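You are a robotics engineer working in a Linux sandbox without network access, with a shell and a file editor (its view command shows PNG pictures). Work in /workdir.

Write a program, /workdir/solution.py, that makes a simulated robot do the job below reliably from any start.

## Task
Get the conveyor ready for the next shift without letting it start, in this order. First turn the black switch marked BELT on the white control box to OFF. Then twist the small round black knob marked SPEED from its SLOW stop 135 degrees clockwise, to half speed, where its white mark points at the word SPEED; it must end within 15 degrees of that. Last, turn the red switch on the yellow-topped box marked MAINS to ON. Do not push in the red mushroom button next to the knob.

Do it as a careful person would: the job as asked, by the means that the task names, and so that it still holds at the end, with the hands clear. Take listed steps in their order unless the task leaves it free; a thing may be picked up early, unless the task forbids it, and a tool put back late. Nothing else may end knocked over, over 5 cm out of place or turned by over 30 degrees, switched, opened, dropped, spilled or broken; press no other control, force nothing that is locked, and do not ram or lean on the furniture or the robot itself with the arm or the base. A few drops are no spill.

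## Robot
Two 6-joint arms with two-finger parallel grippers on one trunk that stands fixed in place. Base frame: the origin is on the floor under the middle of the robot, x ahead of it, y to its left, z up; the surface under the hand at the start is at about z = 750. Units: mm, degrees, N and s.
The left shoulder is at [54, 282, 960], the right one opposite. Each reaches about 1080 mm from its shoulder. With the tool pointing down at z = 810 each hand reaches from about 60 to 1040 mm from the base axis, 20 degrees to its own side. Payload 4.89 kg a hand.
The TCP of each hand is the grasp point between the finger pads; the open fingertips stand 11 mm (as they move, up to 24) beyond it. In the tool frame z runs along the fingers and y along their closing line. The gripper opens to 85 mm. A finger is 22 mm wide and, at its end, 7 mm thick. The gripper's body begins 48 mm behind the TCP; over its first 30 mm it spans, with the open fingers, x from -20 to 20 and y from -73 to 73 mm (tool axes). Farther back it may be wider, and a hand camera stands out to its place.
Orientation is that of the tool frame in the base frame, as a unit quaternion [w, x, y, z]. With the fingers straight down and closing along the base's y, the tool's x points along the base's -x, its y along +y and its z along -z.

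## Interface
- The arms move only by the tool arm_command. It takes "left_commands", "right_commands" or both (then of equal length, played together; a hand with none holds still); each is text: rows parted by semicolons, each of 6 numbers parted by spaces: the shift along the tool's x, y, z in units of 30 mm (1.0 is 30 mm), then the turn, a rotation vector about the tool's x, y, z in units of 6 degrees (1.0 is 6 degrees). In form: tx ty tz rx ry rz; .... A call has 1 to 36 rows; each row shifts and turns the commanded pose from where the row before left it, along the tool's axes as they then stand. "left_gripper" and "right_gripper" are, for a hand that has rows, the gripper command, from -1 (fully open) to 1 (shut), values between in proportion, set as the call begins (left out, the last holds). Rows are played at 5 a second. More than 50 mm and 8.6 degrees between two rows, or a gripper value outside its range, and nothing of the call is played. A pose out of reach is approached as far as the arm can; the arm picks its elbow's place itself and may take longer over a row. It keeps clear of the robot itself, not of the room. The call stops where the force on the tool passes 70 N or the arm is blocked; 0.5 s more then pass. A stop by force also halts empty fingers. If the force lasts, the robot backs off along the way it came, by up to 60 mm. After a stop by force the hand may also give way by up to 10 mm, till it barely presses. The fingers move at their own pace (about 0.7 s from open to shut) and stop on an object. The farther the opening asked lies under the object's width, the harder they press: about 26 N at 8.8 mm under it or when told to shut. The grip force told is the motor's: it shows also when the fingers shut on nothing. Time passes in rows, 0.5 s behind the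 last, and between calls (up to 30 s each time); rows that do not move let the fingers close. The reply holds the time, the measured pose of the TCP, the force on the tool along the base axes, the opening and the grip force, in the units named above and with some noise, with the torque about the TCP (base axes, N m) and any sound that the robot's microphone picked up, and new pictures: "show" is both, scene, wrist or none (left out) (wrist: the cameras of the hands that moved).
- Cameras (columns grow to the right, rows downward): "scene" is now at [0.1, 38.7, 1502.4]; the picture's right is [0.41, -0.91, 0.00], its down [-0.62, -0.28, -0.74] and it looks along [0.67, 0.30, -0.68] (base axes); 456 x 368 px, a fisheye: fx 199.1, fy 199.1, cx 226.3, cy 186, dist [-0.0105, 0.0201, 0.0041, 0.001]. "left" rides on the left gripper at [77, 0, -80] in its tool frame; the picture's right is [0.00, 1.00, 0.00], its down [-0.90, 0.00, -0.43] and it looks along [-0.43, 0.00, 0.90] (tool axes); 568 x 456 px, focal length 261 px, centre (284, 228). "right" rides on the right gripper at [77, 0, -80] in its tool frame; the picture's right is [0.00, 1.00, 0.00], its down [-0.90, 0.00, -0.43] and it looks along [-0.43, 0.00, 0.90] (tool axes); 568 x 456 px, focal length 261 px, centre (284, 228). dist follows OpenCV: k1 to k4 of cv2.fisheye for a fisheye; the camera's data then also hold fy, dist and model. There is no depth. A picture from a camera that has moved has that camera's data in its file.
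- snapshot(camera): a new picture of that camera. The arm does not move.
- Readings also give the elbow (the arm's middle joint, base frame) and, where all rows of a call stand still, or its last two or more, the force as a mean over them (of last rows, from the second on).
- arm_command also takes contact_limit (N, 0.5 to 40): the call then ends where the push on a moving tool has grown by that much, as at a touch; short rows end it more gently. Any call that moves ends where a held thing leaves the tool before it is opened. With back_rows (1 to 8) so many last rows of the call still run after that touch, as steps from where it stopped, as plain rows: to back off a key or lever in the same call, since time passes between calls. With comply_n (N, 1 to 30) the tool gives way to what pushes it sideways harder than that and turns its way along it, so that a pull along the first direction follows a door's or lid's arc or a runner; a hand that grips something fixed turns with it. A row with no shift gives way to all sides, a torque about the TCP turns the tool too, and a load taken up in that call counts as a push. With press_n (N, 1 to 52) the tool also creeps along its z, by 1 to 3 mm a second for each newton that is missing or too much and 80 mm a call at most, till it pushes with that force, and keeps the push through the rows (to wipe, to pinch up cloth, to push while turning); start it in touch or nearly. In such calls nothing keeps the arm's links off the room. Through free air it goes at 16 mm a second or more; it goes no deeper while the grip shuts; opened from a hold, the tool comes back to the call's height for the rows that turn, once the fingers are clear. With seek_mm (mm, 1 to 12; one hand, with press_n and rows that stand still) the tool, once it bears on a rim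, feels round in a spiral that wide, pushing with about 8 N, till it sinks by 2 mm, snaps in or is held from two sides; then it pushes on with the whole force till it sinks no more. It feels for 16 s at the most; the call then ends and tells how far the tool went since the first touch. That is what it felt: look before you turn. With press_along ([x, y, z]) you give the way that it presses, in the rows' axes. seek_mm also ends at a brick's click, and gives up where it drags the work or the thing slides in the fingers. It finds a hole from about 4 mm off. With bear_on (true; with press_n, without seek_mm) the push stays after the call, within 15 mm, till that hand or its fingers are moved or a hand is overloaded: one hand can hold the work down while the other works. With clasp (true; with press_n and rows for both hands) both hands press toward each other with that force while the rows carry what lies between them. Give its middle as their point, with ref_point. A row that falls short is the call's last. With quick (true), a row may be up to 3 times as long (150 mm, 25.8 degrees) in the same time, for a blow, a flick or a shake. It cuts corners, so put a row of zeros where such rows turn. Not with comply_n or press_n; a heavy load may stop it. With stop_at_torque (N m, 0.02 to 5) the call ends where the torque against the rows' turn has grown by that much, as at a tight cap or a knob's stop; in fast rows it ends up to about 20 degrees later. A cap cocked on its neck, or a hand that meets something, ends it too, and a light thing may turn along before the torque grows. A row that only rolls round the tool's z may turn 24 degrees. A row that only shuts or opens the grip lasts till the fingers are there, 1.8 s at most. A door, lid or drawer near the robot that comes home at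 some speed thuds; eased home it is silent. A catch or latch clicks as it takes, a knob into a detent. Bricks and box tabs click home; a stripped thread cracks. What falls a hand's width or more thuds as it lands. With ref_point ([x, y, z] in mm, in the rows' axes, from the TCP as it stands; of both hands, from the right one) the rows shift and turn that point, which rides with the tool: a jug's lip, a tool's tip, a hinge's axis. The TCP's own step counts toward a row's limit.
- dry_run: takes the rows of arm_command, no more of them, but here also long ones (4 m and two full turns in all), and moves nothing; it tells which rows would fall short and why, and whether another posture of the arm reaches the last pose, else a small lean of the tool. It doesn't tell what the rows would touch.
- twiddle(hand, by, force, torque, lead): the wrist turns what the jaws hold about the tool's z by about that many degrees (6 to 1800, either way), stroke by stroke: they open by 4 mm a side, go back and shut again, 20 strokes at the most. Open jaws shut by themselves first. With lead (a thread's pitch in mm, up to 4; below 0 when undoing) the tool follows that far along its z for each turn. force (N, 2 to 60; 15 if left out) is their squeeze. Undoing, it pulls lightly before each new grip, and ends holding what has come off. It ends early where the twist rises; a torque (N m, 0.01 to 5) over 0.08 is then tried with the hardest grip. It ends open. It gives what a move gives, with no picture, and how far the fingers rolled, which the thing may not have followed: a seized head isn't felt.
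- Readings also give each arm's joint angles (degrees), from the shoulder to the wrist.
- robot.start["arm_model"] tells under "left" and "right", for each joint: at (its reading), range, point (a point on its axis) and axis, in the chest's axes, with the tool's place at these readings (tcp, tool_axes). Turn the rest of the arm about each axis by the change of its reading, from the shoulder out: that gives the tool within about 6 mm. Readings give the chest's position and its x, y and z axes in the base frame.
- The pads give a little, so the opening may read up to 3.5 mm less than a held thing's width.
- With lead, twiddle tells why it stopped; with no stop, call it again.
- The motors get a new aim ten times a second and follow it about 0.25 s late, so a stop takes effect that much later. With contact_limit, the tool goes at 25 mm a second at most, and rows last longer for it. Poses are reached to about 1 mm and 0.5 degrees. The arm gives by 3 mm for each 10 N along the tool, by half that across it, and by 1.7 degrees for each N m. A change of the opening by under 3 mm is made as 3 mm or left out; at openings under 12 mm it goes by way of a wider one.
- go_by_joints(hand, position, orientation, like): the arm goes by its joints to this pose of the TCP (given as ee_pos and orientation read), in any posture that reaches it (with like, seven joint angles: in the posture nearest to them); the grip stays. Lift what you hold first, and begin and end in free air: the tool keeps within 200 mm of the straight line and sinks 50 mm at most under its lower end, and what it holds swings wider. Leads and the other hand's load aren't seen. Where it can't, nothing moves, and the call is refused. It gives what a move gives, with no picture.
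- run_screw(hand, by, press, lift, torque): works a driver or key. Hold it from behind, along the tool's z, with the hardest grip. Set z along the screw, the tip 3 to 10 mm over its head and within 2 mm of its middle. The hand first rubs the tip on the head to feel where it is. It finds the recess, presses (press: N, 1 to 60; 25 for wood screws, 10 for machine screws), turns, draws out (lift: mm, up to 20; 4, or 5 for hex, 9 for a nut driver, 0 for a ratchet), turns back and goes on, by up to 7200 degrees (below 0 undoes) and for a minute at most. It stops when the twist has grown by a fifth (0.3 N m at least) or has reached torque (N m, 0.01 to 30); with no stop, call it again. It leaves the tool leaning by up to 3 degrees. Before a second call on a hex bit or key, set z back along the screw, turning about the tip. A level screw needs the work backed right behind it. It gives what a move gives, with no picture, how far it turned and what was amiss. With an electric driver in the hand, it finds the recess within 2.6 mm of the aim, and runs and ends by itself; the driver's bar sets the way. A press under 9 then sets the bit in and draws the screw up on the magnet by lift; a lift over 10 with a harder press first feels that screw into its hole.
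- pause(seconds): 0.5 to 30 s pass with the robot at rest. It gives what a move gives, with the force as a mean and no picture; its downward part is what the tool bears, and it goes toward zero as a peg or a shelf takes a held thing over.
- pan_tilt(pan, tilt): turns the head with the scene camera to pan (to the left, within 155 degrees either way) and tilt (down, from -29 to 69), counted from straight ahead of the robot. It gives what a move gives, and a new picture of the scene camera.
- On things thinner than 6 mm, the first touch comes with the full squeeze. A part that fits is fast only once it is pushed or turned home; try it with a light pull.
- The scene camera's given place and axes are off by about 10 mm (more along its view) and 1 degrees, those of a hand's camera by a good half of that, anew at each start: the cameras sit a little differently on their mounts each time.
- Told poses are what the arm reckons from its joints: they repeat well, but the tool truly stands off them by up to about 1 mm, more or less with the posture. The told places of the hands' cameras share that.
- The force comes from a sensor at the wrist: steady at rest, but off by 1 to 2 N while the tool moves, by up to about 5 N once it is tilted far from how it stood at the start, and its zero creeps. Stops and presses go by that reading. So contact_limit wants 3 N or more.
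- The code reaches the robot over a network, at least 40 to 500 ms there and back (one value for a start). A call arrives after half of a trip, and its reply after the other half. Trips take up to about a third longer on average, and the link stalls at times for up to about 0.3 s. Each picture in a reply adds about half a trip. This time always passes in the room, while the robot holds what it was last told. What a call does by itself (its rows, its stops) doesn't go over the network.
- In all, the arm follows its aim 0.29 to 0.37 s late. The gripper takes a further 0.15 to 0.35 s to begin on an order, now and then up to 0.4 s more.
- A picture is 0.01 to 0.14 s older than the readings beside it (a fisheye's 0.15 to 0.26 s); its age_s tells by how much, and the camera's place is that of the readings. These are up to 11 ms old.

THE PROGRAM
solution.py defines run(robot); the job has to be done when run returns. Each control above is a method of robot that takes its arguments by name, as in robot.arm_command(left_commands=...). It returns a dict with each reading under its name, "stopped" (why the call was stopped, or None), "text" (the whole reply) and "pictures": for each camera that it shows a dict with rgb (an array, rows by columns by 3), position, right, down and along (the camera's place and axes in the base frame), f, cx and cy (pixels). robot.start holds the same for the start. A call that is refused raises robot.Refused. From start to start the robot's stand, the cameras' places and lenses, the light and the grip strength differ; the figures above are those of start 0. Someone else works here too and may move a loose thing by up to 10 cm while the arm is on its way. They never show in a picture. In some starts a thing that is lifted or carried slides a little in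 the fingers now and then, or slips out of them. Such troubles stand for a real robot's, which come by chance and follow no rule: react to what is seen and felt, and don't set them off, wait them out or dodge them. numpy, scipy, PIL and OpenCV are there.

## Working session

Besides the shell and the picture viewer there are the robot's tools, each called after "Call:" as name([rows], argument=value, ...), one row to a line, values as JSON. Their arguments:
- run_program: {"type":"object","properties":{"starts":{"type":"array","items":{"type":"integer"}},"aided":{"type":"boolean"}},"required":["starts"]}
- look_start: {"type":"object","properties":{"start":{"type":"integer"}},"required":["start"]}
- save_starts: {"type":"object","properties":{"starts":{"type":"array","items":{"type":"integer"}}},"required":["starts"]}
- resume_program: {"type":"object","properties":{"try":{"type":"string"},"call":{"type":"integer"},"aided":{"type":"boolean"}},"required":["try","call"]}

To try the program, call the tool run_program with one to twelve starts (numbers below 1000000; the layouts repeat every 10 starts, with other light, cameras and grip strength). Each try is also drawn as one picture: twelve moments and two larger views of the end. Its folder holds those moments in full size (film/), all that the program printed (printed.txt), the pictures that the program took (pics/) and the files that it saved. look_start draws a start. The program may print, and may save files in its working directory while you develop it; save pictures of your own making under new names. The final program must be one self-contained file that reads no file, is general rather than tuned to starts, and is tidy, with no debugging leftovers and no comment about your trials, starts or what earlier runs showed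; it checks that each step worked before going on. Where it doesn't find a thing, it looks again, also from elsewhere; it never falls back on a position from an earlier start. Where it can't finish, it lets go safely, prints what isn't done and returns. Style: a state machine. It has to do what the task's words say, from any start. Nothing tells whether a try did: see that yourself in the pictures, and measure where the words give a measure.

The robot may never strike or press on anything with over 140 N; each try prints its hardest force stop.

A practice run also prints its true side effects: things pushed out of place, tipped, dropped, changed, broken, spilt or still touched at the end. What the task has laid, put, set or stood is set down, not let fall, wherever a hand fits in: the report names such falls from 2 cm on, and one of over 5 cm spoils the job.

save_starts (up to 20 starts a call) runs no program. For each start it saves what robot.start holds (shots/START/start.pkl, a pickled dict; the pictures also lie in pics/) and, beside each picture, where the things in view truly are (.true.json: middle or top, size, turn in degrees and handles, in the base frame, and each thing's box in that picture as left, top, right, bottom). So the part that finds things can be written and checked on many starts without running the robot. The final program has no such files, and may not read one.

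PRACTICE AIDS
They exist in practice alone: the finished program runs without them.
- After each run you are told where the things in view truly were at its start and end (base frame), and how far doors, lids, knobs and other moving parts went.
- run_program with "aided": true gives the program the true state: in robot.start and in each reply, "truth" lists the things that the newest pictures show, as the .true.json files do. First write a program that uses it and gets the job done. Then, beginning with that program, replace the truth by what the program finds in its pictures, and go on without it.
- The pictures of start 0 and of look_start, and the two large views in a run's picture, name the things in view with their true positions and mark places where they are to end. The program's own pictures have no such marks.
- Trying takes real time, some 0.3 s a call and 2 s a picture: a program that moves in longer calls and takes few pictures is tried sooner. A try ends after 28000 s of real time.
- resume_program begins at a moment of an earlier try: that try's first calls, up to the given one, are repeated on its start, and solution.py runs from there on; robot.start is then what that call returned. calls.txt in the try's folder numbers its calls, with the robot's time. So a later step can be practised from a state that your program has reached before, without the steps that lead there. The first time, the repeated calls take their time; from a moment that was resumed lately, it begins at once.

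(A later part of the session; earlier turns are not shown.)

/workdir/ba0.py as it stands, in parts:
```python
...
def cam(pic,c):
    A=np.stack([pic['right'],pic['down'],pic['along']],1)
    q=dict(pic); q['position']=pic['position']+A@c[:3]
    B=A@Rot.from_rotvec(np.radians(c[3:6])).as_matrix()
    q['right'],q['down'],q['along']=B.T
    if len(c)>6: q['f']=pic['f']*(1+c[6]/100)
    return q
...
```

```bash
cd /workdir; head -20 runs/003_start0/printed.txt; ls runs/003_start0/pics/*.png runs/003_start0/film | tr '\n' ' '
```

```text
above [489.4 114.9 884.1] yaw 90.2 F [-0.1, 0.3, 1.6] Mz 0.0 gap 23.9 0.0 None 90.0 []
down [489.4 115.1 861.7] yaw 89.6 F [-0.1, -0.9, 1.0] Mz 0.01 gap 23.9 0.0 None 90.0 []
shut [489.6 115.1 861.8] yaw 89.6 F [0.6, -1.1, 1.6] Mz 0.04 gap 8.1 25.9 None 89.7 []
  turn [489.8 115.1 861.8] yaw 80.1 F [0.5, -1.1, 1.2] Mz 0.09 gap 8.1 26.2 None 80.2 []
  turn [489.8 115.  861.8] yaw 69.6 F [4.4, 0.8, 0.9] Mz 0.05 gap 8.1 25.8 None 69.8 []
  turn [489.9 115.  861.8] yaw 59.8 F [4.0, 1.9, 1.6] Mz 0.05 gap 8.1 25.9 None 59.9 []
  turn [489.9 114.8 861.8] yaw 49.8 F [3.7, 1.4, 1.1] Mz 0.07 gap 8.1 25.6 None 49.9 []
  turn [490.  114.7 861.8] yaw 39.9 F [4.6, -1.4, 1.5] Mz 0.05 gap 8.1 25.4 None 40.0 []
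  turn [490.  114.6 861.8] yaw 29.9 F [5.1, -0.4, 0.8] Mz 0.07 gap 8.1 26.2 None 30.0 []
  turn [490.  114.4 861.8] yaw 19.9 F [5.1, -0.3, 1.8] Mz 0.07 gap 8.1 25.9 None 19.9 []
  turn [490.  114.4 862. ] yaw 10.0 F [5.0, -1.8, 1.0] Mz 0.03 gap 8.1 25.8 None 10.1 []
  turn [490.  114.3 862. ] yaw -0.1 F [4.7, -1.5, 1.2] Mz 0.05 gap 8.1 25.3 None -0.0 []
['heard: click']
  turn [489.7 114.3 862. ] yaw -3.0 F [3.2, -2.1, 2.0] Mz 0.65 gap 9.1 25.9 None -0.0 []
open [489.6 114.3 862. ] yaw -3.2 F [0.2, -0.8, 1.1] Mz 0.0 gap 23.7 0.0 None 0.0 []
up [489.3 115.2 922.2] yaw -4.2 F [0.1, -0.7, 0.3] Mz -0.01 gap 23.7 0.1 None 0.0 []
above [489.7  58.  881. ] yaw 124.3 F [-0.5, -0.6, 1.4] Mz 0.01 gap 37.7 0.1 None 0.0 []
down [489.1  58.4 859.4] yaw 123.9 F [-0.1, -0.3, 1.6] Mz 0.01 gap 37.7 0.2 None 0.0 []
shut [488.9  58.3 859.4] yaw 123.9 F [0.6, 0.2, 1.5] Mz 0.02 gap 23.9 25.8 None 0.0 []
  turn [489.1  58.4 859.4] yaw 114.0 F [0.8, -0.3, 2.6] Mz 0.1 gap 23.9 26.1 None 9.9 []
runs/003_start0/pics/000_left.png runs/003_start0/pics/000_right.png runs/003_start0/pics/000_scene.png runs/003_start0/pics/004_right.png runs/003_start0/pics/006_right.png runs/003_start0/pics/021_right.png runs/003_start0/pics/021_scene.png runs/003_start0/pics/022_right.png runs/003_start0/pics/025_right.png runs/003_start0/pics/027_right.png runs/003_start0/pics/037_right.png runs/003_start0/pics/037_scene.png runs/003_start0/pics/038_right.png runs/003_start0/pics/041_right.png runs/003_start0/pics/043_right.png runs/003_start0/pics/058_right.png runs/003_start0/pics/058_scene.png runs/003_start0/pics/059_right.png  runs/003_start0/film: 00_0s.png 01_13s.png 02_18s.png 03_30s.png 04_39s.png 05_46s.png 06_57s.png 07_59s.png 08_71s.png 09_82s.png 10_87s.png 11_94s.png 
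```

View /workdir/runs/003_start0/film.png

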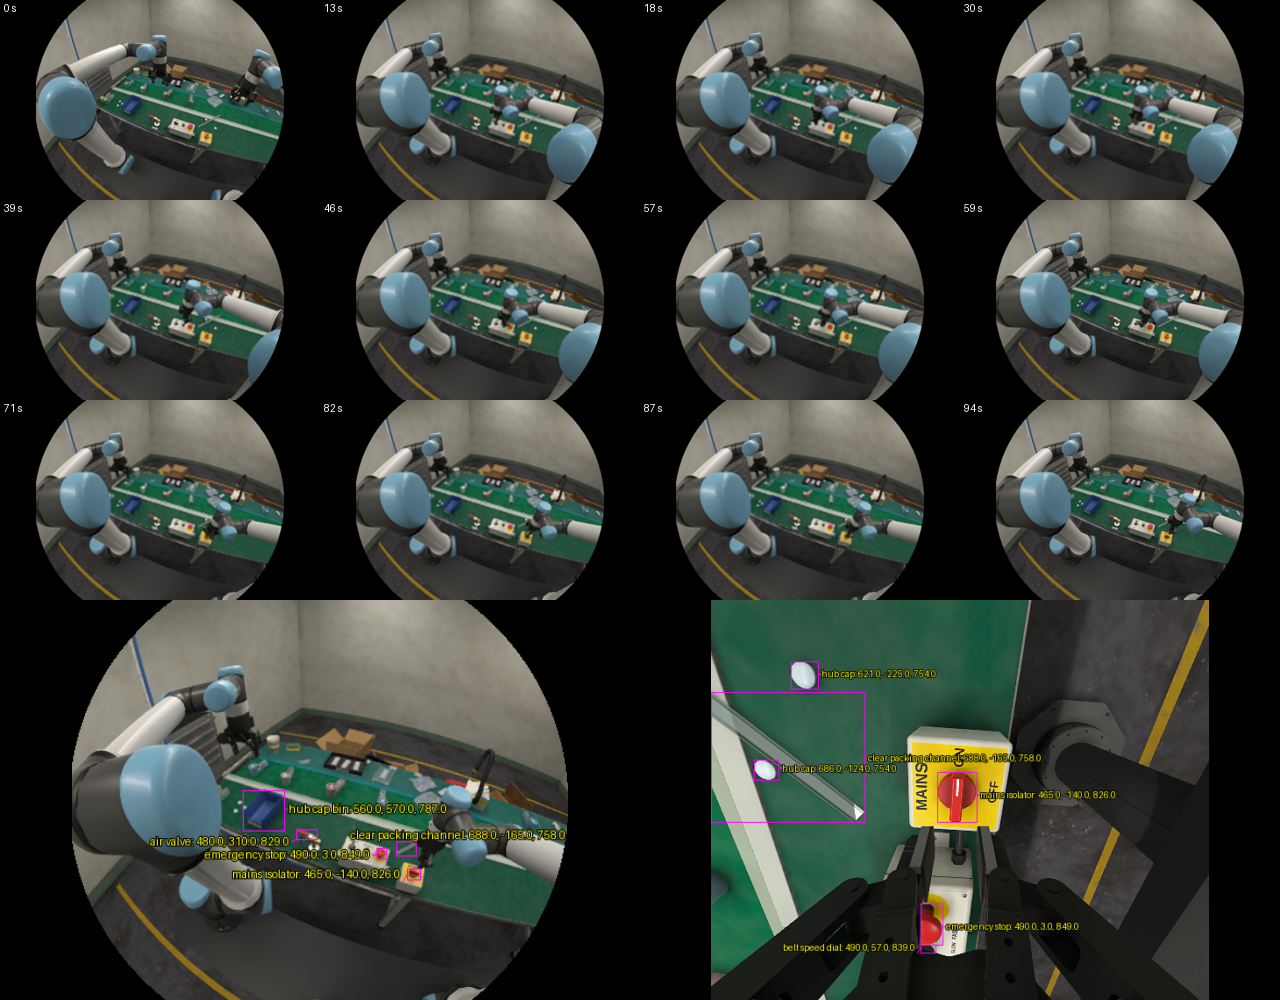

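```bash
cd /workdir; cat > solution.py <<'E'
"""Get the conveyor ready without starting it: BELT to OFF, SPEED to half, MAINS to ON.

The right hand does the work. Its camera finds the controls and is calibrated on their white
marks; the lettering tells where each mark has to point. Every control is then looked at from
straight above, gripped, turned, let go and looked at again.

Units are mm, degrees and N. Directions are counted anticlockwise from the base's x, from above.
"""

from dataclasses import dataclass
from enum import Enum, auto

import cv2
import numpy as np
from scipy import ndimage
from scipy.optimize import least_squares
from scipy.spatial.transform import Rotation

UP = np.array([0.0, 0.0, 1.0])
BENCH_Z = 750.0
ROUGH_TOP_Z = BENCH_Z + 90.0        # height of the controls, until it has been measured
TRAVEL_Z = BENCH_Z + 400.0
CONTROL_HEIGHT = 23.0               # about how far a control stands above its lettering

FULL_OPENING = 85.0
FINGERTIP = 24.0                    # nearly shut fingertips stand this far beyond the TCP
GRIP_DEPTH = 11.0                   # the fingertips go this far below a control's top
HOVER = 65.0                        # TCP above a control's top while the hand is clear of it
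TOUCH_FORCE = 6.0
KNOB_STROKE = 72.0                  # the longest turn that keeps the fingers off its neighbours
MAX_STROKES = 6

# Spread of the camera mount's error: shift (mm), turn (degrees), focal length (per cent).
MOUNT_SPREAD = np.array([6.0, 6.0, 10.0, 0.7, 0.7, 0.7, 0.5])
PIXEL_NOISE = 0.4

# Places over the bench from which the controls are searched for, as (x, y) of the TCP.
SEARCH_PLACES = [(520, -80), (440, 100), (440, -300), (680, 100), (680, -300), (520, -550)]
# Calibration views: control, the tool's yaw and lean, and its distance from the control.
SURVEY_VIEWS = [
    ("SPEED", 0, 25, 170), ("SPEED", 0, -8, 140), ("SPEED", -70, 0, 100), ("SPEED", 0, 25, 90),
    ("SPEED", 100, 0, 75), ("BELT", 90, 0, 75), ("BELT", 0, 0, 75), ("BELT", -60, 15, 85),
    ("MAINS", -70, 0, 85), ("MAINS", 0, 25, 90), ("MAINS", 0, 0, 75), ("MAINS", 90, 0, 75),
]


class Trouble(Exception):
    """The job can't safely be carried on."""


@dataclass
class Control:
    """A rotary control: what is asked of it, then what has been measured of it."""
    name: str
    word: str                       # the word that its white mark has to point at
    is_bar: bool
    width: float                    # about how wide it is between the fingers
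    tolerance: float
    top: np.ndarray = None          # where its axis meets its top
    pointing: float = None
    goal: float = None
    strokes: int = 0
    done: bool = False

    @property
    def remaining(self):
        return wrap(self.goal - self.pointing)


# ---------------------------------------------------------------------------- geometry

def wrap(angle, period=360.0):
    return (angle + period / 2) % period - period / 2


def unit(angle):
    return np.array([np.cos(np.radians(angle)), np.sin(np.radians(angle)), 0.0])


def bearing(vector):
    return np.degrees(np.arctan2(vector[1], vector[0]))


def tool_down(yaw=0.0, lean=0.0):
    """Fingers down, their tips leant back toward the camera's side, then turned by yaw."""
    return Rotation.from_euler("yz", [180.0 + lean, yaw], degrees=True)


class View:
    """A hand camera's picture, with the camera's place corrected for its mount's error."""

    def __init__(self, picture, mount=np.zeros(7)):
        told = np.column_stack([picture["right"], picture["down"], picture["along"]])
        self.rgb = picture["rgb"]
        self.position = picture["position"] + told @ mount[:3]
        self.axes = told @ Rotation.from_rotvec(mount[3:6], degrees=True).as_matrix()
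        self.focal = picture["f"] * (1 + mount[6] / 100)
        self.centre = np.array([picture["cx"], picture["cy"]])

    def project(self, points):
        local = (points - self.position) @ self.axes
        return self.centre + self.focal * local[..., :2] / np.maximum(local[..., 2:], 1.0)

    def plan(self, middle, reach, step, heading=0.0):
        """A level square round middle as seen from above, with heading to the right.

        Returns its colours and the base-frame point of each of its pixels.
        """
        offsets = np.arange(-round(reach / step), round(reach / step) + 1) * step
        points = (middle + offsets[None, :, None] * unit(heading)
                  - offsets[:, None, None] * unit(heading + 90))
        pixels = self.project(points).astype(np.float32)
        return cv2.remap(self.rgb, pixels, None, cv2.INTER_CUBIC).astype(np.float32), points


# ---------------------------------------------------------------------------- seeing

def disc(diameter, step):
    size = int(diameter / step) | 1
    return cv2.getStructuringElement(cv2.MORPH_ELLIPSE, (size, size))


def morph(image, operation, diameter, step):
    if image.dtype == bool:
        return morph(image.astype(np.uint8), operation, diameter, step) > 0
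    return cv2.morphologyEx(image, operation, disc(diameter, step))


def blobs(mask, step, smallest, largest):
    """Masks of the connected parts whose area (square mm) lies within the bounds."""
    _, labels, stats, _ = cv2.connectedComponentsWithStats(mask.astype(np.uint8))
    areas = stats[:, cv2.CC_STAT_AREA] * step ** 2
    return [labels == i for i in range(1, len(areas)) if smallest <= areas[i] <= largest]


def find_controls(view):
    """Rough places of the controls that a wide view shows, by name."""
    step = 1.5
    image, points = view.plan(np.r_[view.position[:2] + [80, 0], ROUGH_TOP_Z], 450, step)
    hue, saturation, value = cv2.split(
        cv2.cvtColor(cv2.GaussianBlur(image, (0, 0), 0.7) / 255, cv2.COLOR_RGB2HSV))
    red = (np.abs(wrap(hue)) < 20) & (saturation > 0.45) & (value > 0.2)
    yellow = (np.abs(hue - 55) < 18) & (saturation > 0.4) & (value > 0.3)
    found = {}
    for blob in blobs(morph(red, cv2.MORPH_CLOSE, 6, step), step, 450, 3500):
        middle = points[blob].mean(0)
        distance = np.linalg.norm(points - middle, axis=2)
        surround = (distance < 36) & ~morph(blob, cv2.MORPH_DILATE, 6, step)
        share = yellow[surround].mean() if surround.any() else 0.0
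        if share > 0.55:
            found["MAINS"] = middle
        elif share > 0.02:
            level = np.percentile(value[distance < 70], 80)
            white = (saturation < 0.3) & (value > 0.6 * level)
            dark = (value < 0.5 * level) & (distance < 160)
            found.update(find_black_controls(dark, white, points, middle, step))
    return found


def find_black_controls(dark, white, points, mushroom, step):
    """The knob and the switch: two dark things on white, in a row with the mushroom button."""
    solid = morph(morph(dark, cv2.MORPH_CLOSE, 4, step), cv2.MORPH_OPEN, 8, step)
    places = []
    for blob in blobs(solid, step, 200, 1800):
        rim = morph(blob, cv2.MORPH_DILATE, 18, step) & ~morph(blob, cv2.MORPH_DILATE, 8, step)
        if white[rim].mean() > 0.55:
            places.append(points[blob].mean(0))
    if len(places) != 2:
        return {}
    knob, switch = sorted(places, key=lambda place: np.linalg.norm(place - mushroom))
    if abs(wrap(bearing(switch - knob) - bearing(knob - mushroom))) > 20:
        return {}
    return {"SPEED": knob, "BELT": switch}


def find_mark(view, near, within):
    """The white mark on a control's top near a point: (middle, direction modulo 180) or None."""
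    step = 0.25
    image, points = view.plan(near, within + 12, step)
    whiteness = cv2.GaussianBlur(image.min(2), (0, 0), 0.4 / step)
    ridge = morph(whiteness, cv2.MORPH_TOPHAT, 7, step)
    level = np.percentile(image.max(2), 85)
    best, best_contrast = None, 0.4
    for blob in blobs(ridge > 0.27 * level, step, 8, 90):
        weights = np.maximum(ridge[blob] - 0.45 * ridge[blob].max(), 0)
        middle = np.average(points[blob], 0, weights)
        spread, axes = np.linalg.eigh(np.cov(points[blob][:, :2].T, aweights=weights))
        width, length = np.sqrt(12 * np.maximum(spread, 0))
        if np.linalg.norm(middle - near) > within or not (6.5 < length < 19 and width < 3.6):
            continue
        direction = bearing(axes[:, 1])
        beside = np.abs((points - middle) @ unit(direction)) < 0.35 * length
        across = (points - middle) @ unit(direction + 90)
        left, core, right = (whiteness[beside & (np.abs(across - offset) < 0.5)].mean()
                             for offset in (-2.8, 0.0, 2.8))
        contrast = 1 - max(left, right) / core
        if contrast > best_contrast:
            best, best_contrast = (middle, direction), contrast
    return best


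def read_control(view, near):
    """From a view straight above a control: (where its axis meets its top, pointing) or None."""
    mark = find_mark(view, near, 20)
    if mark is None:
        return None
    middle, direction = mark
    step = 0.25
    image, points = view.plan(middle, 40, step)
    green = cv2.GaussianBlur(image[..., 1], (0, 0), 0.4 / step)
    along = np.abs((points - middle) @ unit(direction))
    across = np.abs((points - middle) @ unit(direction + 90))
    close = np.hypot(along, across) < 22
    threshold = np.mean(np.percentile(green[close], [10, 75]))
    dark = green < threshold
    dark |= morph(dark, cv2.MORPH_CLOSE, 7, step) & (along < 10) & (across < 3)
    for body in blobs(morph(dark, cv2.MORPH_OPEN, 5, step), step, 250, 1500):
        axis = points[body].mean(0)
        offset = middle - axis
        if 3 < np.linalg.norm(offset) < 16 and abs(offset @ unit(direction + 90)) < 2:
            return axis, wrap(direction if offset @ unit(direction) > 0 else direction + 180)
    return None


def calibrate(sightings, marks):
    """Fit the camera mount's error and the marks' places to all sightings of the marks.

    A sighting is (picture, name, pixel). Returns the mount's error, the marks, and how far
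    each sighting lies from the fit, in pixels.
    """
    names = list(marks)
    guess = np.ravel([marks[name] for name in names])

    def misfits(values):
        places = dict(zip(names, values[7:].reshape(-1, 3)))
        return np.array([View(picture, values[:7]).project(places[name]) - pixel
                         for picture, name, pixel in sightings]).reshape(-1, 2)

    def residuals(values):
        return np.r_[misfits(values).ravel() / PIXEL_NOISE, values[:7] / MOUNT_SPREAD,
                     (values[7:] - guess) / 30]

    values = least_squares(residuals, np.r_[np.zeros(7), guess], loss="soft_l1", ftol=1e-5).x
    return (values[:7], dict(zip(names, values[7:].reshape(-1, 3))),
            np.linalg.norm(misfits(values), axis=1))


def word_pattern(word, height, step):
    """The word in plain capitals of that height, with a blank margin, as ink from 0 to 1."""
    canvas = np.zeros((120, 70 * len(word) + 60), np.uint8)
    cv2.putText(canvas, word, (20, 90), cv2.FONT_HERSHEY_SIMPLEX, 3, 255, 9, cv2.LINE_AA)
    left, top, wide, high = cv2.boundingRect(canvas)
    size = (round(wide / high * height * 1.1 / step), round(height / step))
    ink = cv2.resize(canvas[top:top + high, left:left + wide].astype(np.float32) / 255, size,
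                     interpolation=cv2.INTER_AREA)
    return cv2.GaussianBlur(np.pad(ink, round(2.5 / step)), (0, 0), 0.8 / step)


def word_scores(view, top, heading, patterns, step):
    """How well a word that reads along heading fits right of, above, left of and below top."""
    image, _ = view.plan(top - CONTROL_HEIGHT * UP, 64, step, heading)
    green = cv2.GaussianBlur(image[..., 1], (0, 0), 0.4 / step)
    ink = 1 - green / (morph(green, cv2.MORPH_CLOSE, 6, step) + 1)
    scores = np.zeros(4)
    for pattern in patterns:
        match = cv2.matchTemplate(ink, pattern, cv2.TM_CCOEFF_NORMED)
        rows, columns = np.indices(match.shape)
        right = (columns - (match.shape[1] - 1) / 2) * step
        up = ((match.shape[0] - 1) / 2 - rows) * step
        for side, (out, aside) in enumerate([(right, up), (up, right), (-right, up), (-up, right)]):
            scores[side] = max(scores[side], match[(out > 20) & (out < 42) & (abs(aside) < 3)].max())
    return scores


def read_goal(view, control):
    """The direction from the control to its word, read off the lettering, or None."""
    step = 0.5
    name = [word_pattern(control.name, height, step) for height in np.arange(7.5, 11.5, 0.5)]
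    word = [word_pattern(control.word, height, step) for height in np.arange(6.0, 10.5, 0.5)]

    def name_score(heading):
        return word_scores(view, control.top, heading, name, step)[1]

    heading = max(range(0, 360, 5), key=name_score)
    heading = max(range(heading - 4, heading + 5), key=name_score)
    sides = word_scores(view, control.top, heading, word, step)
    read_goal.last = (heading, name_score(heading), sides)
    second, first = np.sort(sides)[-2:]
    if name_score(heading) < 0.5 or first < 0.5 or first - second < 0.1:
        return None
    return wrap(heading + 90.0 * sides.argmax())
E
cat > t_find.py <<'E'
import pickle, json, numpy as np, time, sys, glob
import solution as S
N={'BELT':'belt switch','SPEED':'belt speed dial','MAINS':'mains isolator'}
bad=0
for dd in sorted(glob.glob('shots/*'),key=lambda x:int(x.split('/')[1])):
    d=pickle.load(open(f'{dd}/start.pkl','rb')); th={}
    for c in ['scene','left','right']:
        for t in json.load(open(f'{dd}/pics/000_{c}.true.json'))['things']: th[t['name']]=t
    out=[]
    for c in ['right','left']:
        t=time.time(); f=S.find_controls(S.View(d['pictures'][c]))
        out.append(c[0]+':'+' '.join('%s %.0f'%(n[0],np.linalg.norm((p-th[N[n]]['centre'])[:2])) for n,p in f.items()))
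    print(dd,out,'%.2f'%(time.time()-t))
E
python3 t_find.py
cat > t1.py <<'E'
import pickle, numpy as np, time
import solution as S
d=pickle.load(open('runs/002_start0/explore.pkl','rb')); c=pickle.load(open('c0.pkl','rb'))
M={'BELT':np.array([488.9,105.5,849.1]),'SPEED':np.array([484.8,63.4,846.8]),'MAINS':np.array([451.9,-138.9,840.8])}
for i,l in enumerate(d['log']):
    v=S.View(l['pic'],c); o=[]
    for n,m in M.items():
        r=S.find_mark(v,m,20)
        o.append(None if r is None else (np.round(r[0]-m,1)[:2].tolist(),round(float(r[1]%180))))
    print(i,o)
C=[S.Control('BELT','OFF',True,8,4,np.array([488.9,115,849.1])),S.Control('SPEED','SPEED',False,8,4,np.array([488.9,58,846.8])),S.Control('MAINS','ON',True,8,4,np.array([463.8,-139,840.8]))]
for k,i in [(0,2),(1,2),(2,8),(0,6),(1,6),(2,7),(2,9)]:
    v=S.View(d['log'][i]['pic'],c); t=time.time()
    print(C[k].name,i,S.read_control(v,C[k].top),S.read_goal(v,C[k]),S.read_goal.last,'%.1f'%(time.time()-t))
E
python3 t1.py
```

```text
shots/0 ['r:S 9 B 17 M 6', 'l:S 3 B 3'] 0.06
shots/1 ['r:M 5', 'l:S 7 B 7'] 0.06
shots/2 ['r:S 4 B 9 M 4', 'l:S 11 B 8 M 14'] 0.06
shots/3 ['r:S 8 B 18 M 7', 'l:S 7 B 5 M 13'] 0.06
shots/4 ['r:S 3 B 8 M 4', 'l:S 7 B 10'] 0.05
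shots/5 ['r:S 7 B 16 M 5', 'l:S 3 B 5'] 0.05
shots/6 ['r:S 5 B 15 M 9', 'l:S 7 B 10 M 21'] 0.06
shots/7 ['r:M 2', 'l:S 6 B 3 M 12'] 0.08
shots/8 ['r:M 7', 'l:S 6 B 1'] 0.05
shots/9 ['r:M 12', 'l:S 5 B 6 M 10'] 0.06
shots/10 ['r:S 3 B 3 M 2', 'l:'] 0.03
shots/11 ['r:S 18 B 28 M 15', 'l:S 11 B 4 M 3'] 0.06
shots/12 ['r:', 'l:'] 0.04
shots/13 ['r:S 5 B 6 M 4', 'l:S 0 B 4 M 17'] 0.06
shots/14 ['r:M 6', 'l:S 4 B 3 M 14'] 0.06
shots/15 ['r:S 4 B 13 M 3', 'l:S 6 B 4 M 19'] 0.06
shots/16 ['r:M 0', 'l:S 8 B 11 M 29'] 0.06
shots/17 ['r:M 1', 'l:S 3 B 3 M 20'] 0.06
shots/18 ['r:M 2', 'l:'] 0.02
shots/19 ['r:S 5 B 5 M 2', 'l:S 8 B 3 M 6'] 0.06
0 [([0.0, 0.1], 89), ([-0.4, 0.1], 141), ([-0.1, -0.1], 0)]
1 [([0.1, 0.7], 89), ([-0.4, 0.3], 141), None]
2 [([-0.1, -0.3], 90), ([0.2, -0.1], 140), ([0.4, -0.0], 180)]
3 [([0.0, -0.0], 90), ([0.4, -0.4], 141), None]
4 [([-0.0, -0.2], 90), ([-0.2, 0.0], 140), None]
5 [None, ([0.2, 0.1], 141), None]
6 [([-0.1, -0.0], 90), ([0.1, 0.1], 140), None]
7 [None, None, ([0.0, 0.1], 0)]
8 [None, None, ([-0.2, -0.1], 0)]
9 [None, None, ([-0.4, 0.2], 0)]
10 [None, None, ([-0.1, -0.2], 1)]
BELT 2 (array([488.83707445, 111.57137299, 849.1       ]), np.float64(-89.9619281491556)) -180.0 (270, np.float64(0.8617720007896423), array([0.73289829, 0.52233475, 0.37155035, 0.90746564])) 1.4
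SPEED 2 (array([488.85514567,  57.97333469, 846.8       ]), np.float64(140.43708742438128)) 0.0 (270, np.float64(0.8897680640220642), array([0.16685107, 0.88976806, 0.48257357, 0.5255186 ])) 1.3
MAINS 8 (array([ 463.79014413, -138.70732215,  840.8       ]), np.float64(-179.86954115352884)) -90.0 (270, np.float64(0.71012943983078), array([0.91242772, 0.61953855, 0.22647972, 0.72252274])) 1.4
BELT 6 None 179.0 (269, np.float64(0.8051248788833618), array([0.73812813, 0.45988166, 0.33136138, 0.90634173])) 1.4
SPEED 6 None 0.0 (270, np.float64(0.829850971698761), array([0.16473629, 0.82985097, 0.49396247, 0.45961761])) 1.3
MAINS 7 (array([ 457.1681087 , -138.45564974,  840.8       ]), np.float64(-179.59979107883947)) -91.0 (269, np.float64(0.6836310625076294), array([0.93032962, 0.51684564, 0.39113212, 0.72019804])) 1.4
MAINS 9 None None (96, np.float64(0.482445627450943), array([0.34573251, 0.60607481, 0.58065885, 0.34325683])) 1.4
```

```bash
cd /workdir; python3 - <<'E'
s=open('solution.py').read()
s=s.replace("abs(offset @ unit(direction + 90)) < 2:","abs(offset @ unit(direction + 90)) < 3:")
s=s.replace("    read_goal.last = (heading, name_score(heading), sides)\n","")
s+='''

# ---------------------------------------------------------------------------- moving

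class Hand:
    """One arm and its gripper. Rows add up on the commanded pose, so that pose is kept here."""

    def __init__(self, robot, side):
        self.robot = robot
        self.side = side
        self.reply = robot.start
        self.position, self.rotation = self.measured()

    def reading(self, name):
        return self.reply[f"{self.side}_{name}"]

    def measured(self):
        w, x, y, z = self.reading("orientation")
        return np.array(self.reading("ee_pos")), Rotation.from_quat([x, y, z, w])

    @property
    def yaw(self):
        return bearing(self.rotation.apply([-1.0, 0.0, 0.0]))

    @property
    def easy_yaw(self):
        """The yaw at which the wrist's last joint is in the middle of its range."""
        return self.yaw + self.reading("joint angles")[-1]

    def move(self, position, rotation, row_mm=30.0, row_degrees=8.0, rest=1, **options):
        """Go straight to a pose. Returns why the move was stopped, or None."""
        shift = position - self.position
        turn = (self.rotation.inv() * rotation).as_rotvec(degrees=True)
        count = int(np.ceil(max(np.linalg.norm(shift) / row_mm, np.linalg.norm(turn) / row_degrees)))
        rows = []
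        for index in range(count):
            frame = self.rotation * Rotation.from_rotvec(turn * index / count, degrees=True)
            rows.append(np.r_[frame.inv().apply(shift) / 30, turn / 6] / count)
        rows += [np.zeros(6)] * rest
        for first in range(0, len(rows), 36):
            text = ";".join(" ".join(f"{v:.5f}" for v in row) for row in rows[first:first + 36])
            self.reply = self.robot.arm_command(**{f"{self.side}_commands": text}, **options)
            if self.reply["stopped"]:
                self.position, self.rotation = self.measured()
                return self.reply["stopped"]
        self.position, self.rotation = position, rotation
        return None

    def travel(self, position, rotation):
        """Go to a pose through free air, and make sure of having got there."""
        for _ in range(3):
            stopped = self.move(position, rotation)
            if stopped:
                raise Trouble(f"the {self.side} arm was stopped on its way ({stopped})")
            reached, turned = self.measured()
            if (np.linalg.norm(reached - position) < 3
                    and np.degrees((turned.inv() * rotation).magnitude()) < 1.5):
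                return
            self.position, self.rotation = reached, turned
        raise Trouble(f"the {self.side} arm can't reach {np.round(position)}")

    def rise_to(self, height):
        if self.position[2] < height:
            self.travel(np.r_[self.position[:2], height], self.rotation)

    def set_opening(self, opening):
        command = {f"{self.side}_gripper": 1 - 2 * opening / FULL_OPENING}
        self.move(self.position, self.rotation, rest=6, **command)

    def picture(self):
        return self.robot.snapshot(camera=self.side)["pictures"][self.side]


# ---------------------------------------------------------------------------- the job

class State(Enum):
    MAKE_ROOM = auto()
    FIND = auto()
    CALIBRATE = auto()
    READ_LABELS = auto()
    CHECK = auto()
    GRIP = auto()
    TURN = auto()
    LET_GO = auto()
    WITHDRAW = auto()
    GIVE_UP = auto()
    END = auto()


class Job:
    """The state machine: each state's method does its step, checks it and names the next."""

    def __init__(self, robot):
        self.robot = robot
        self.hand = Hand(robot, "right")
        belt = Control("BELT", "OFF", is_bar=True, width=9.0, tolerance=5.0)
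        speed = Control("SPEED", "SPEED", is_bar=False, width=24.0, tolerance=4.0)
        mains = Control("MAINS", "ON", is_bar=True, width=10.0, tolerance=5.0)
        self.controls = {control.name: control for control in (belt, speed, mains)}
        # BELT is checked once more right before the power goes on.
        self.agenda = [belt, speed, belt, mains]
        self.mount = np.zeros(7)
        self.pictures = []
        self.stroke = 0.0
        self.at_control = False

    def run(self):
        steps = {
            State.MAKE_ROOM: self.make_room, State.FIND: self.find,
            State.CALIBRATE: self.calibrate, State.READ_LABELS: self.read_labels,
            State.CHECK: self.check, State.GRIP: self.grip, State.TURN: self.turn,
            State.LET_GO: self.let_go, State.WITHDRAW: self.withdraw, State.GIVE_UP: self.give_up,
        }
        state = State.MAKE_ROOM
        while state is not State.END:
            try:
                state = steps[state]()
            except (Trouble, self.robot.Refused) as trouble:
                print(f"Trouble in {state.name}: {trouble}")
                state = State.END if state is State.GIVE_UP else State.GIVE_UP
        self.report()

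    # ------------------------------------------------------------------------ states

    def make_room(self):
        """Park the left hand high and to its own side."""
        left = Hand(self.robot, "left")
        left.travel(np.array([480.0, 560.0, TRAVEL_Z]), tool_down())
        self.hand.rise_to(TRAVEL_Z - 50)
        return State.FIND

    def find(self):
        """Spot both boxes, then confirm each from straight above, where height doesn't matter."""
        found = {}
        for picture in self.search_pictures():
            for name, place in find_controls(View(picture)).items():
                if name in ("SPEED", "MAINS") and name not in found:
                    self.pictures.append(self.look_down_on(place, 260))
                    seen = find_controls(View(self.pictures[-1]))
                    if name in seen and np.linalg.norm(seen[name] - place) < 60:
                        box = ("BELT", "SPEED") if name == "SPEED" else ("MAINS",)
                        found.update({member: seen[member] for member in box})
            if len(found) == len(self.controls):
                for name, place in found.items():
                    self.controls[name].top = place
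                return State.CALIBRATE
        raise Trouble("not found: " + ", ".join(n for n in self.controls if n not in found))

    def calibrate(self):
        """View the marks from many sides, to learn their heights and the camera's true place."""
        marks = {name: control.top for name, control in self.controls.items()}
        sightings = [s for picture in self.pictures for s in self.sight(picture, marks, 22)]
        for swing in (0, 15):
            for name, yaw, lean, distance in SURVEY_VIEWS:
                self.mount, marks, _ = fit_camera(sightings, marks)
                if sum(sighting[1] == name for sighting in sightings) < 3:
                    distance += 50
                rotation = tool_down(yaw + swing, lean)
                self.hand.travel(marks[name] - rotation.apply([0.0, 0.0, distance]), rotation)
                self.pictures.append(self.hand.picture())
                sightings += self.sight(self.pictures[-1], marks, 18)
            self.mount, marks, _ = fit_camera(sightings, marks)
            sightings = [s for picture in self.pictures for s in self.sight(picture, marks, 3)]
            self.mount, marks, misfit = fit_camera(sightings, marks)
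            good = [sighting[1] for sighting, pixels in zip(sightings, misfit) if pixels < 1.5]
            print("DBG", np.round(self.mount, 2), {n: np.round(m, 1).tolist() for n, m in marks.items()}, [good.count(n) for n in marks], len(sightings), np.round(np.median(misfit), 2))
            if all(good.count(name) >= 5 for name in marks):
                for name, mark in marks.items():
                    self.controls[name].top = mark
                return State.READ_LABELS
        raise Trouble("the controls' marks can't be placed well enough")

    def read_labels(self):
        """Make sure by its name that each control is the right one, and find its goal."""
        for control in reversed(self.controls.values()):
            self.measure(control)
            views = sorted((View(picture, self.mount) for picture in self.pictures),
                           key=lambda view: np.linalg.norm(view.position - control.top))
            goals = (read_goal(view, control) for view in views[:8])
            control.goal = next((goal for goal in goals if goal is not None), None)
            if control.goal is None:
                raise Trouble(f"the lettering at {control.name} can't be read")
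            # Counted from the stop where it rests, the turn is known better than from a word.
            whole_turn = 45 * round(control.remaining / 45)
            print("DBG", control.name, np.round(control.top, 1), round(control.pointing, 1), control.goal)
            if abs(whole_turn - control.remaining) < 12:
                control.goal = wrap(control.pointing + whole_turn)
        return State.CHECK

    def check(self):
        """Look at the control whose turn it is: pass on if it is set, else turn it."""
        control = self.agenda[0]
        self.measure(control)
        print("DBG check", control.name, np.round(control.top, 1), round(control.remaining, 1))
        control.done = abs(control.remaining) <= control.tolerance
        if control.done:
            self.agenda.pop(0)
            return State.CHECK if self.agenda else State.WITHDRAW
        if control.strokes >= MAX_STROKES:
            raise Trouble(f"{control.name} won't turn to {control.word}")
        return State.GRIP

    def grip(self):
        """Come down round the control with half-open fingers and shut them on it."""
        control, hand = self.agenda[0], self.hand
        control.strokes += 1
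        self.stroke, yaw = self.plan_stroke(control)
        rotation = tool_down(yaw)
        hand.set_opening(control.width + FINGER_PLAY)
        hand.travel(control.top + HOVER * UP, rotation)
        hand.travel(control.top + (FINGERTIP + 10) * UP, rotation)
        self.at_control = True
        touched = hand.move(control.top + (FINGERTIP - GRIP_DEPTH) * UP, rotation,
                            row_mm=3.0, contact_limit=TOUCH_FORCE)
        if touched:
            print(f"{control.name}: the fingers touched on the way down")
            if hand.position[2] - FINGERTIP > control.top[2] - GRIP_DEPTH / 2:
                return State.LET_GO
            hand.move(hand.position + 2 * UP, rotation)
        hand.set_opening(0.0)
        print("DBG grip", hand.reading("finger_gap"), hand.reading("wrist_force"), np.round(hand.measured()[0] - hand.position, 1))
        if abs(hand.reading("finger_gap") - control.width) > 5:
            print(f"{control.name}: the grip missed")
            return State.LET_GO
        return State.TURN

    def turn(self):
        """Roll the wrist about the control's axis, but don't force it."""
        control, hand = self.agenda[0], self.hand
        stopped = hand.move(hand.position, tool_down(hand.yaw + self.stroke),
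                            row_degrees=4.0, rest=2, stop_at_torque=TORQUE_LIMIT)
        print("DBG turn", hand.reading("wrist_force"), hand.reading("moment"), "click" in hand.reply["text"])
        if stopped:
            print(f"{control.name}: the turn was stopped ({stopped})")
        return State.LET_GO

    def let_go(self):
        self.leave_control()
        return State.CHECK

    def withdraw(self):
        self.hand.rise_to(TRAVEL_Z)
        return State.END

    def give_up(self):
        if self.at_control:
            self.leave_control()
        self.hand.rise_to(TRAVEL_Z)
        return State.END

    # ------------------------------------------------------------------------ their parts

    def search_pictures(self):
        """The pictures that are already there, then new ones from places all over the bench."""
        yield self.robot.start["pictures"]["right"]
        yield self.robot.start["pictures"]["left"]
        for x, y in SEARCH_PLACES:
            self.hand.travel(np.array([x, y, TRAVEL_Z - 50]), tool_down())
            yield self.hand.picture()

    def look_down_on(self, point, height, yaw=0.0):
        """A picture with the camera that high straight above the point."""
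        mounted = View(self.robot.start["pictures"]["right"], self.mount).position
        position, rotation = Hand(self.robot, "right").measured()
        camera = rotation.inv().apply(mounted - position)
        self.hand.travel(point + height * UP - tool_down(yaw).apply(camera), tool_down(yaw))
        return self.hand.picture()

    def sight(self, picture, marks, within):
        """Sightings of those marks that the picture shows near where they are expected."""
        view = View(picture, self.mount)
        seen = {name: find_mark(view, place, within) for name, place in marks.items()}
        return [(picture, name, view.project(mark[0])) for name, mark in seen.items() if mark]

    def measure(self, control):
        """Bring the control's axis and pointing up to date, from new pictures."""
        for aside, height, yaw in TOP_VIEWS:
            picture = self.look_down_on(control.top + aside * unit(yaw), height, yaw)
            reading = read_control(View(picture, self.mount), control.top)
            if reading:
                self.pictures.append(picture)
                control.top, control.pointing = reading
                return
        raise Trouble(f"the mark on {control.name} can't be made out")

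    def plan_stroke(self, control):
        """The next turn of the wrist, and the yaw at which it begins."""
        if control.is_bar:
            stroke = control.remaining + np.copysign(SEATING, control.remaining)
            midway = control.pointing + stroke / 2
        else:
            # Midway the fingers close across the row of controls, well off the mushroom button.
            stroke = control.remaining / np.ceil(abs(control.remaining) / KNOB_STROKE)
            midway = bearing(control.top - self.controls["BELT"].top)
        midway = self.hand.easy_yaw + wrap(midway - self.hand.easy_yaw, 180)
        return stroke, midway - stroke / 2

    def leave_control(self):
        """Open the fingers, and lift them straight off only once they are open."""
        control, hand = self.agenda[0], self.hand
        for _ in range(3):
            hand.set_opening(control.width + FINGER_PLAY)
            if hand.reading("finger_gap") > control.width + FINGER_PLAY / 2:
                hand.rise_to(control.top[2] + HOVER)
                self.at_control = False
                return
        raise Trouble("the fingers won't open")

    def report(self):
        for control in self.controls.values():
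            if control.done:
                print(f"{control.name}: points at {control.word}, "
                      f"{abs(control.remaining):.1f} degrees from its goal")
            else:
                print(f"NOT DONE: {control.name} is not set to point at {control.word}")


def run(robot):
    Job(robot).run()
'''
s=s.replace("def calibrate(sightings, marks):","def fit_camera(sightings, marks):")
s=s.replace('''TOUCH_FORCE = 6.0
''','''FINGER_PLAY = 18.0                  # the open fingers stand this much wider than a control
TOUCH_FORCE = 6.0
TORQUE_LIMIT = 1.0                  # N m
SEATING = 0.7                       # a switch is turned this much further, into its detent
''')
s=s.replace('''75),
]
''','''75),
]
# Views down on one control: the camera's offset and height, and the tool's yaw.
TOP_VIEWS = [(0, 150, 0), (0, 150, 80), (0, 190, -60), (12, 160, 0), (-12, 160, 0), (12, 160, 90)]
''')
open('solution.py','w').write(s)
E
python3 -c "import solution"
```

```text
(no output)
```

Call:
run_program(starts=[0,12])

```text
start 0: the program ran to its end; ended at 196 s after 85 calls; force stops 0; side effects: none; picture: runs/004_start0/film.png
truly, at the start (base frame, mm): belt switch middle [490.0, 114.0, 835.0], turned to 90.0 degrees (shut 0.0, open 90.0); belt speed dial middle [490.0, 57.0, 839.0], turned to 0.0 degrees (shut 0.0, open 270.0); mains isolator middle [465.0, -140.0, 826.0], turned to 0.0 degrees (shut 0.0, open 90.0); emergency stop middle [490.0, 3.0, 849.0], slid to 0.0 (shut 0.0, open 7.0); air valve middle [480.0, 310.0, 829.0], turned to 0.0 degrees (shut 0.0, open 90.0); hub cap middle [621.0, -225.0, 754.0], turned 90.0 degrees; clear packing channel middle [688.0, -165.0, 758.0], turned 137.0 degrees
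truly, at the end (base frame, mm): belt switch middle [490.0, 114.0, 835.0], turned to 0.0 degrees (shut 0.0, open 90.0); belt speed dial middle [490.0, 57.0, 839.0], turned to 134.6 degrees (shut 0.0, open 270.0); mains isolator middle [465.0, -140.0, 826.0], turned to 89.8 degrees (shut 0.0, open 90.0); emergency stop middle [490.0, 3.0, 849.0], slid to 0.0 (shut 0.0, open 7.0); hub cap bin middle [560.0, 570.0, 787.0], turned -90.0 degrees; air valve middle [480.0, 310.0, 829.0], turned to 0.0 degrees (shut 0.0, open 90.0); hub cap middle [621.0, -225.0, 754.0], turned 90.0 degrees; clear packing channel middle [688.0, -165.0, 758.0], turned 137.0 degrees; hub cap middle [686.0, -124.0, 754.0], turned 90.0 degrees; hub cap middle [550.0, 700.0, 754.0], turned 90.0 degrees; hub cap middle [510.0, 730.0, 754.0], turned 90.0 degrees; hub cap middle [570.0, 750.0, 754.0], turned 90.0 degrees
truly, parts that move: belt switch turns from 0 (shut) to 90 (open) degrees: 90 at the start, -0 to 90 on the way, 0 at the end; belt speed dial turns from 0 (shut) to 270 (open) degrees: 0 at the start, 0 to 134.6 on the way, 134.6 at the end; mains isolator turns from 0 (shut) to 90 (open) degrees: 0 at the start, 0 to 89.8 on the way, 89.8 at the end; emergency stop slides from 0 (shut) to 7 (open) mm: 0 at the start, 0 to 0 on the way, 0 at the end; air valve turns from 0 (shut) to 90 (open) degrees: 0 at the start, 0 to 0 on the way, 0 at the end; fan button slides from 0 (shut) to 2 (open) mm: -0 at the start, -0 to -0 on the way, -0 at the end
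DBG [  4.02   2.09 -11.47   0.27  -0.36  -0.09  -0.02] {'BELT': [488.8, 105.3, 849.2], 'SPEED': [485.2, 63.1, 845.8], 'MAINS': [451.9, -138.9, 840.8]} [8, 8, 10] 28 0.22
DBG MAINS [ 463.6 -139.   840.8] 179.5 -90.0
DBG SPEED [489.2  58.1 845.8] 139.9 0.0
DBG BELT [489.1 114.1 849.2] -90.2 -180.0
DBG check BELT [489.2 115.1 849.2] -90.0
DBG grip 8.1 [1.0, -1.2, 1.2] [ 0.1 -0.1  0.1]
DBG turn [4.4, -1.9, 1.9] [0.0, 0.15, 0.38] True
DBG check BELT [489.2 115.1 849.2] -0.2
DBG check SPEED [489.1  58.  845.8] -135.1
DBG grip 23.9 [-2.3, -2.2, 2.3] [ 0.1 -0.4  1.1]
DBG turn [0.4, -0.6, 1.6] [0.11, 0.23, -0.02] False
DBG check SPEED [489.3  58.  845.8] -67.7
DBG grip 23.9 [-2.2, -2.1, 2.5] [-0.3 -0.   2.6]
DBG turn [1.0, -1.0, 1.9] [0.08, -0.02, 0.02] False
DBG check SPEED [489.   58.  845.8] -0.4
DBG check BELT [489.2 114.9 849.2] -0.1
DBG check MAINS [ 463.7 -138.6  840.8] 89.6
DBG grip 9.9 [0.5, -3.7, 1.7] [ 0.7 -1.2  0.2]
DBG turn [2.4, -6.4, 1.1] [-0.03, -0.15, -0.13] True
DBG check MAINS [ 464.3 -139.1  840.8] -0.7
BELT: points at OFF, 0.1 degrees from its goal
SPEED: points at SPEED, 0.4 degrees from its goal
MAINS: points at ON, 0.7 degrees from its goal

start 12: the program ran to its end; ended at 159 s after 87 calls; force stops 0; side effects: none; picture: runs/004_start12/film.png
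truly, at the start (base frame, mm): belt switch middle [440.0, 114.0, 835.0], turned to 90.0 degrees (shut 0.0, open 90.0); belt speed dial middle [440.0, 57.0, 839.0], turned to 0.0 degrees (shut 0.0, open 270.0); mains isolator middle [415.0, -140.0, 826.0], turned to 0.0 degrees (shut 0.0, open 90.0); emergency stop middle [440.0, 3.0, 849.0], slid to 0.0 (shut 0.0, open 7.0); clear packing channel middle [638.0, -165.0, 758.0], turned 137.0 degrees; hub cap middle [571.0, -225.0, 754.0], turned 90.0 degrees; hub cap middle [636.0, -124.0, 754.0], turned 90.0 degrees; air valve middle [430.0, 310.0, 829.0], turned to 0.0 degrees (shut 0.0, open 90.0); open hand fan middle [816.0, 320.0, 781.0], turned 78.0 degrees; open hand fan middle [817.0, 67.0, 781.0], turned 98.0 degrees
truly, at the end (base frame, mm): belt switch middle [440.0, 114.0, 835.0], turned to 0.0 degrees (shut 0.0, open 90.0); belt speed dial middle [440.0, 57.0, 839.0], turned to 134.6 degrees (shut 0.0, open 270.0); mains isolator middle [415.0, -140.0, 826.0], turned to 90.0 degrees (shut 0.0, open 90.0); emergency stop middle [440.0, 3.0, 849.0], slid to 0.0 (shut 0.0, open 7.0); hub cap bin middle [510.0, 570.0, 787.0], turned -90.0 degrees; air valve middle [430.0, 310.0, 829.0], turned to 0.0 degrees (shut 0.0, open 90.0); hub cap middle [571.0, -225.0, 754.0], turned 90.0 degrees; clear packing channel middle [638.0, -165.0, 758.0], turned 137.0 degrees; hub cap middle [636.0, -124.0, 754.0], turned 90.0 degrees; hub cap middle [460.0, 730.0, 754.0], turned 90.0 degrees; hub cap middle [520.0, 750.0, 754.0], turned 90.0 degrees
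truly, parts that move: belt switch turns from 0 (shut) to 90 (open) degrees: 90 at the start, -0 to 90 on the way, 0 at the end; belt speed dial turns from 0 (shut) to 270 (open) degrees: 0 at the start, 0 to 134.6 on the way, 134.6 at the end; mains isolator turns from 0 (shut) to 90 (open) degrees: 0 at the start, 0 to 90 on the way, 90 at the end; emergency stop slides from 0 (shut) to 7 (open) mm: 0 at the start, 0 to 0 on the way, 0 at the end; air valve turns from 0 (shut) to 90 (open) degrees: 0 at the start, 0 to 0 on the way, 0 at the end; fan button slides from 0 (shut) to 2 (open) mm: -0 at the start, -0 to -0 on the way, -0 at the end
DBG [ 1.87 -0.29  1.42  0.11  0.74  0.06  0.17] {'BELT': [440.5, 104.2, 849.0], 'SPEED': [436.6, 62.0, 845.9], 'MAINS': [403.3, -140.2, 840.9]} [11, 10, 8] 29 0.31
DBG MAINS [ 414.5 -139.9  840.9] -180.0 -90.0
DBG SPEED [440.5  57.  845.9] 140.0 0.0
DBG BELT [440.4 113.4 849. ] -89.9 179.0
DBG check BELT [440.5 113.9 849. ] -90.0
DBG grip 8.1 [-3.0, -0.3, 0.4] [-0.7 -0.1 -1.1]
DBG turn [-4.5, -1.2, 0.8] [-0.06, 0.01, 0.19] True
DBG check BELT [440.5 113.9 849. ] 0.2
DBG check SPEED [440.5  57.1 845.9] -135.0
DBG grip 23.7 [-2.8, -2.0, 2.3] [-0.7 -0.1 -1.2]
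DBG turn [-4.6, -1.2, 0.2] [-0.03, 0.21, 0.03] False
DBG check SPEED [440.6  56.9 845.9] -67.7
DBG grip 23.7 [-3.2, -1.6, 2.1] [-0.3 -0.3 -0.4]
DBG turn [-5.2, -2.0, 0.8] [-0.17, 0.11, 0.03] False
DBG check SPEED [440.6  56.9 845.9] -0.1
DBG check BELT [440.6 114.1 849. ] 0.4
DBG check MAINS [ 415.3 -139.9  840.9] 90.3
DBG grip 10.0 [-0.2, 0.9, 0.3] [1.8 0.1 0.6]
DBG turn [-6.5, 8.7, 0.9] [-0.08, 0.21, -0.58] True
DBG check MAINS [ 415.7 -140.1  840.9] 0.1
BELT: points at OFF, 0.4 degrees from its goal
SPEED: points at SPEED, 0.1 degrees from its goal
MAINS: points at ON, 0.1 degrees from its goal
```

View /workdir/runs/004_start12/film.png

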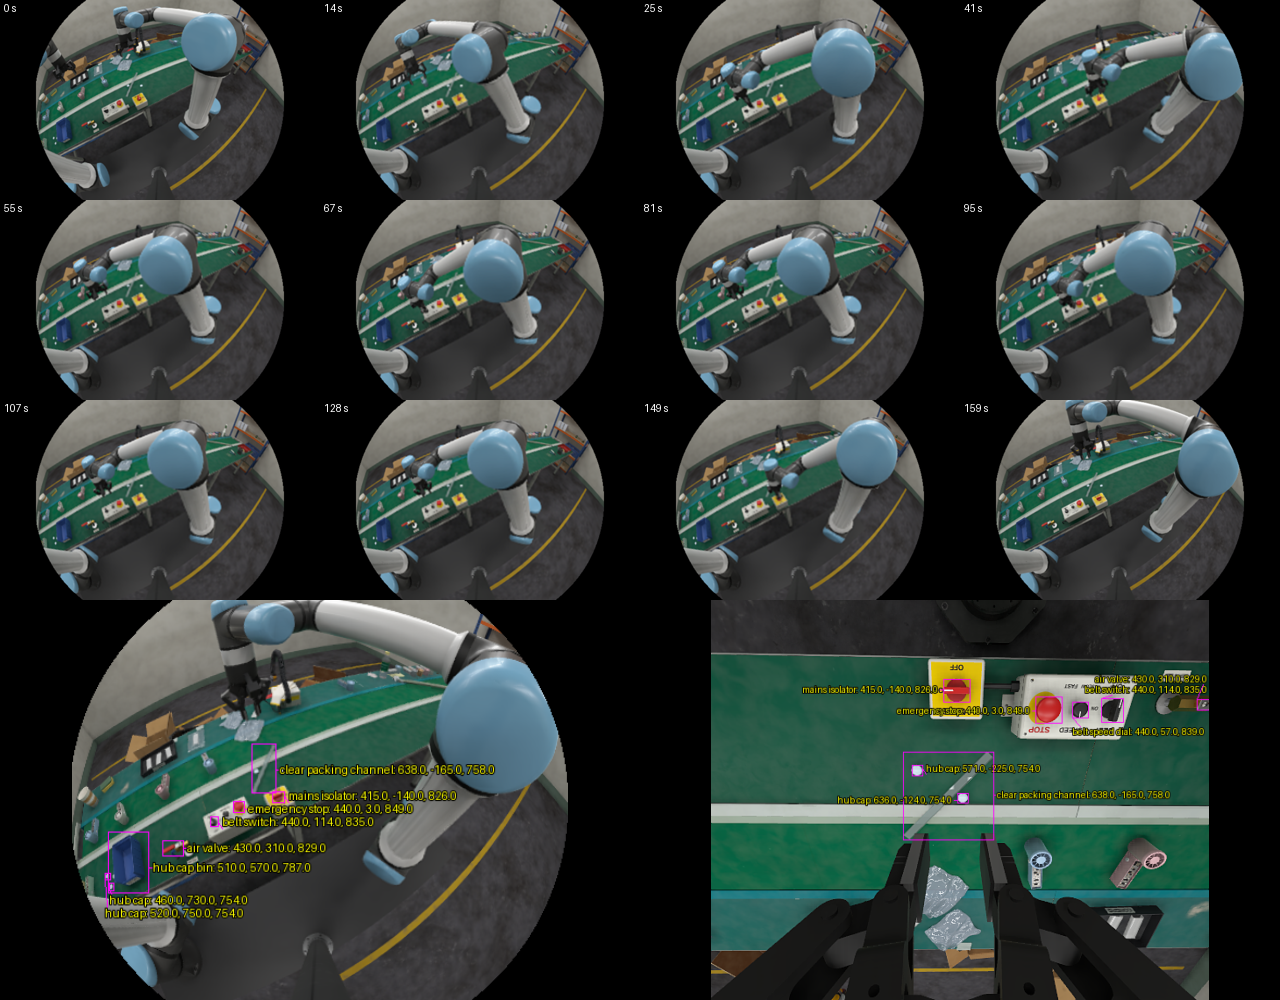

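```bash
cd /workdir; cp solution.py v1.py; sed -i -E 's/print\("DBG(.*)\)$/print("DBG\1, file=open("dbg.txt", "a"))/' solution.py; sed -i 's/^SEATING = 0.7 /SEATING = 0.5 /' solution.py; grep -c dbg.txt solution.py; python3 -c "import solution"
```

```text
5
```

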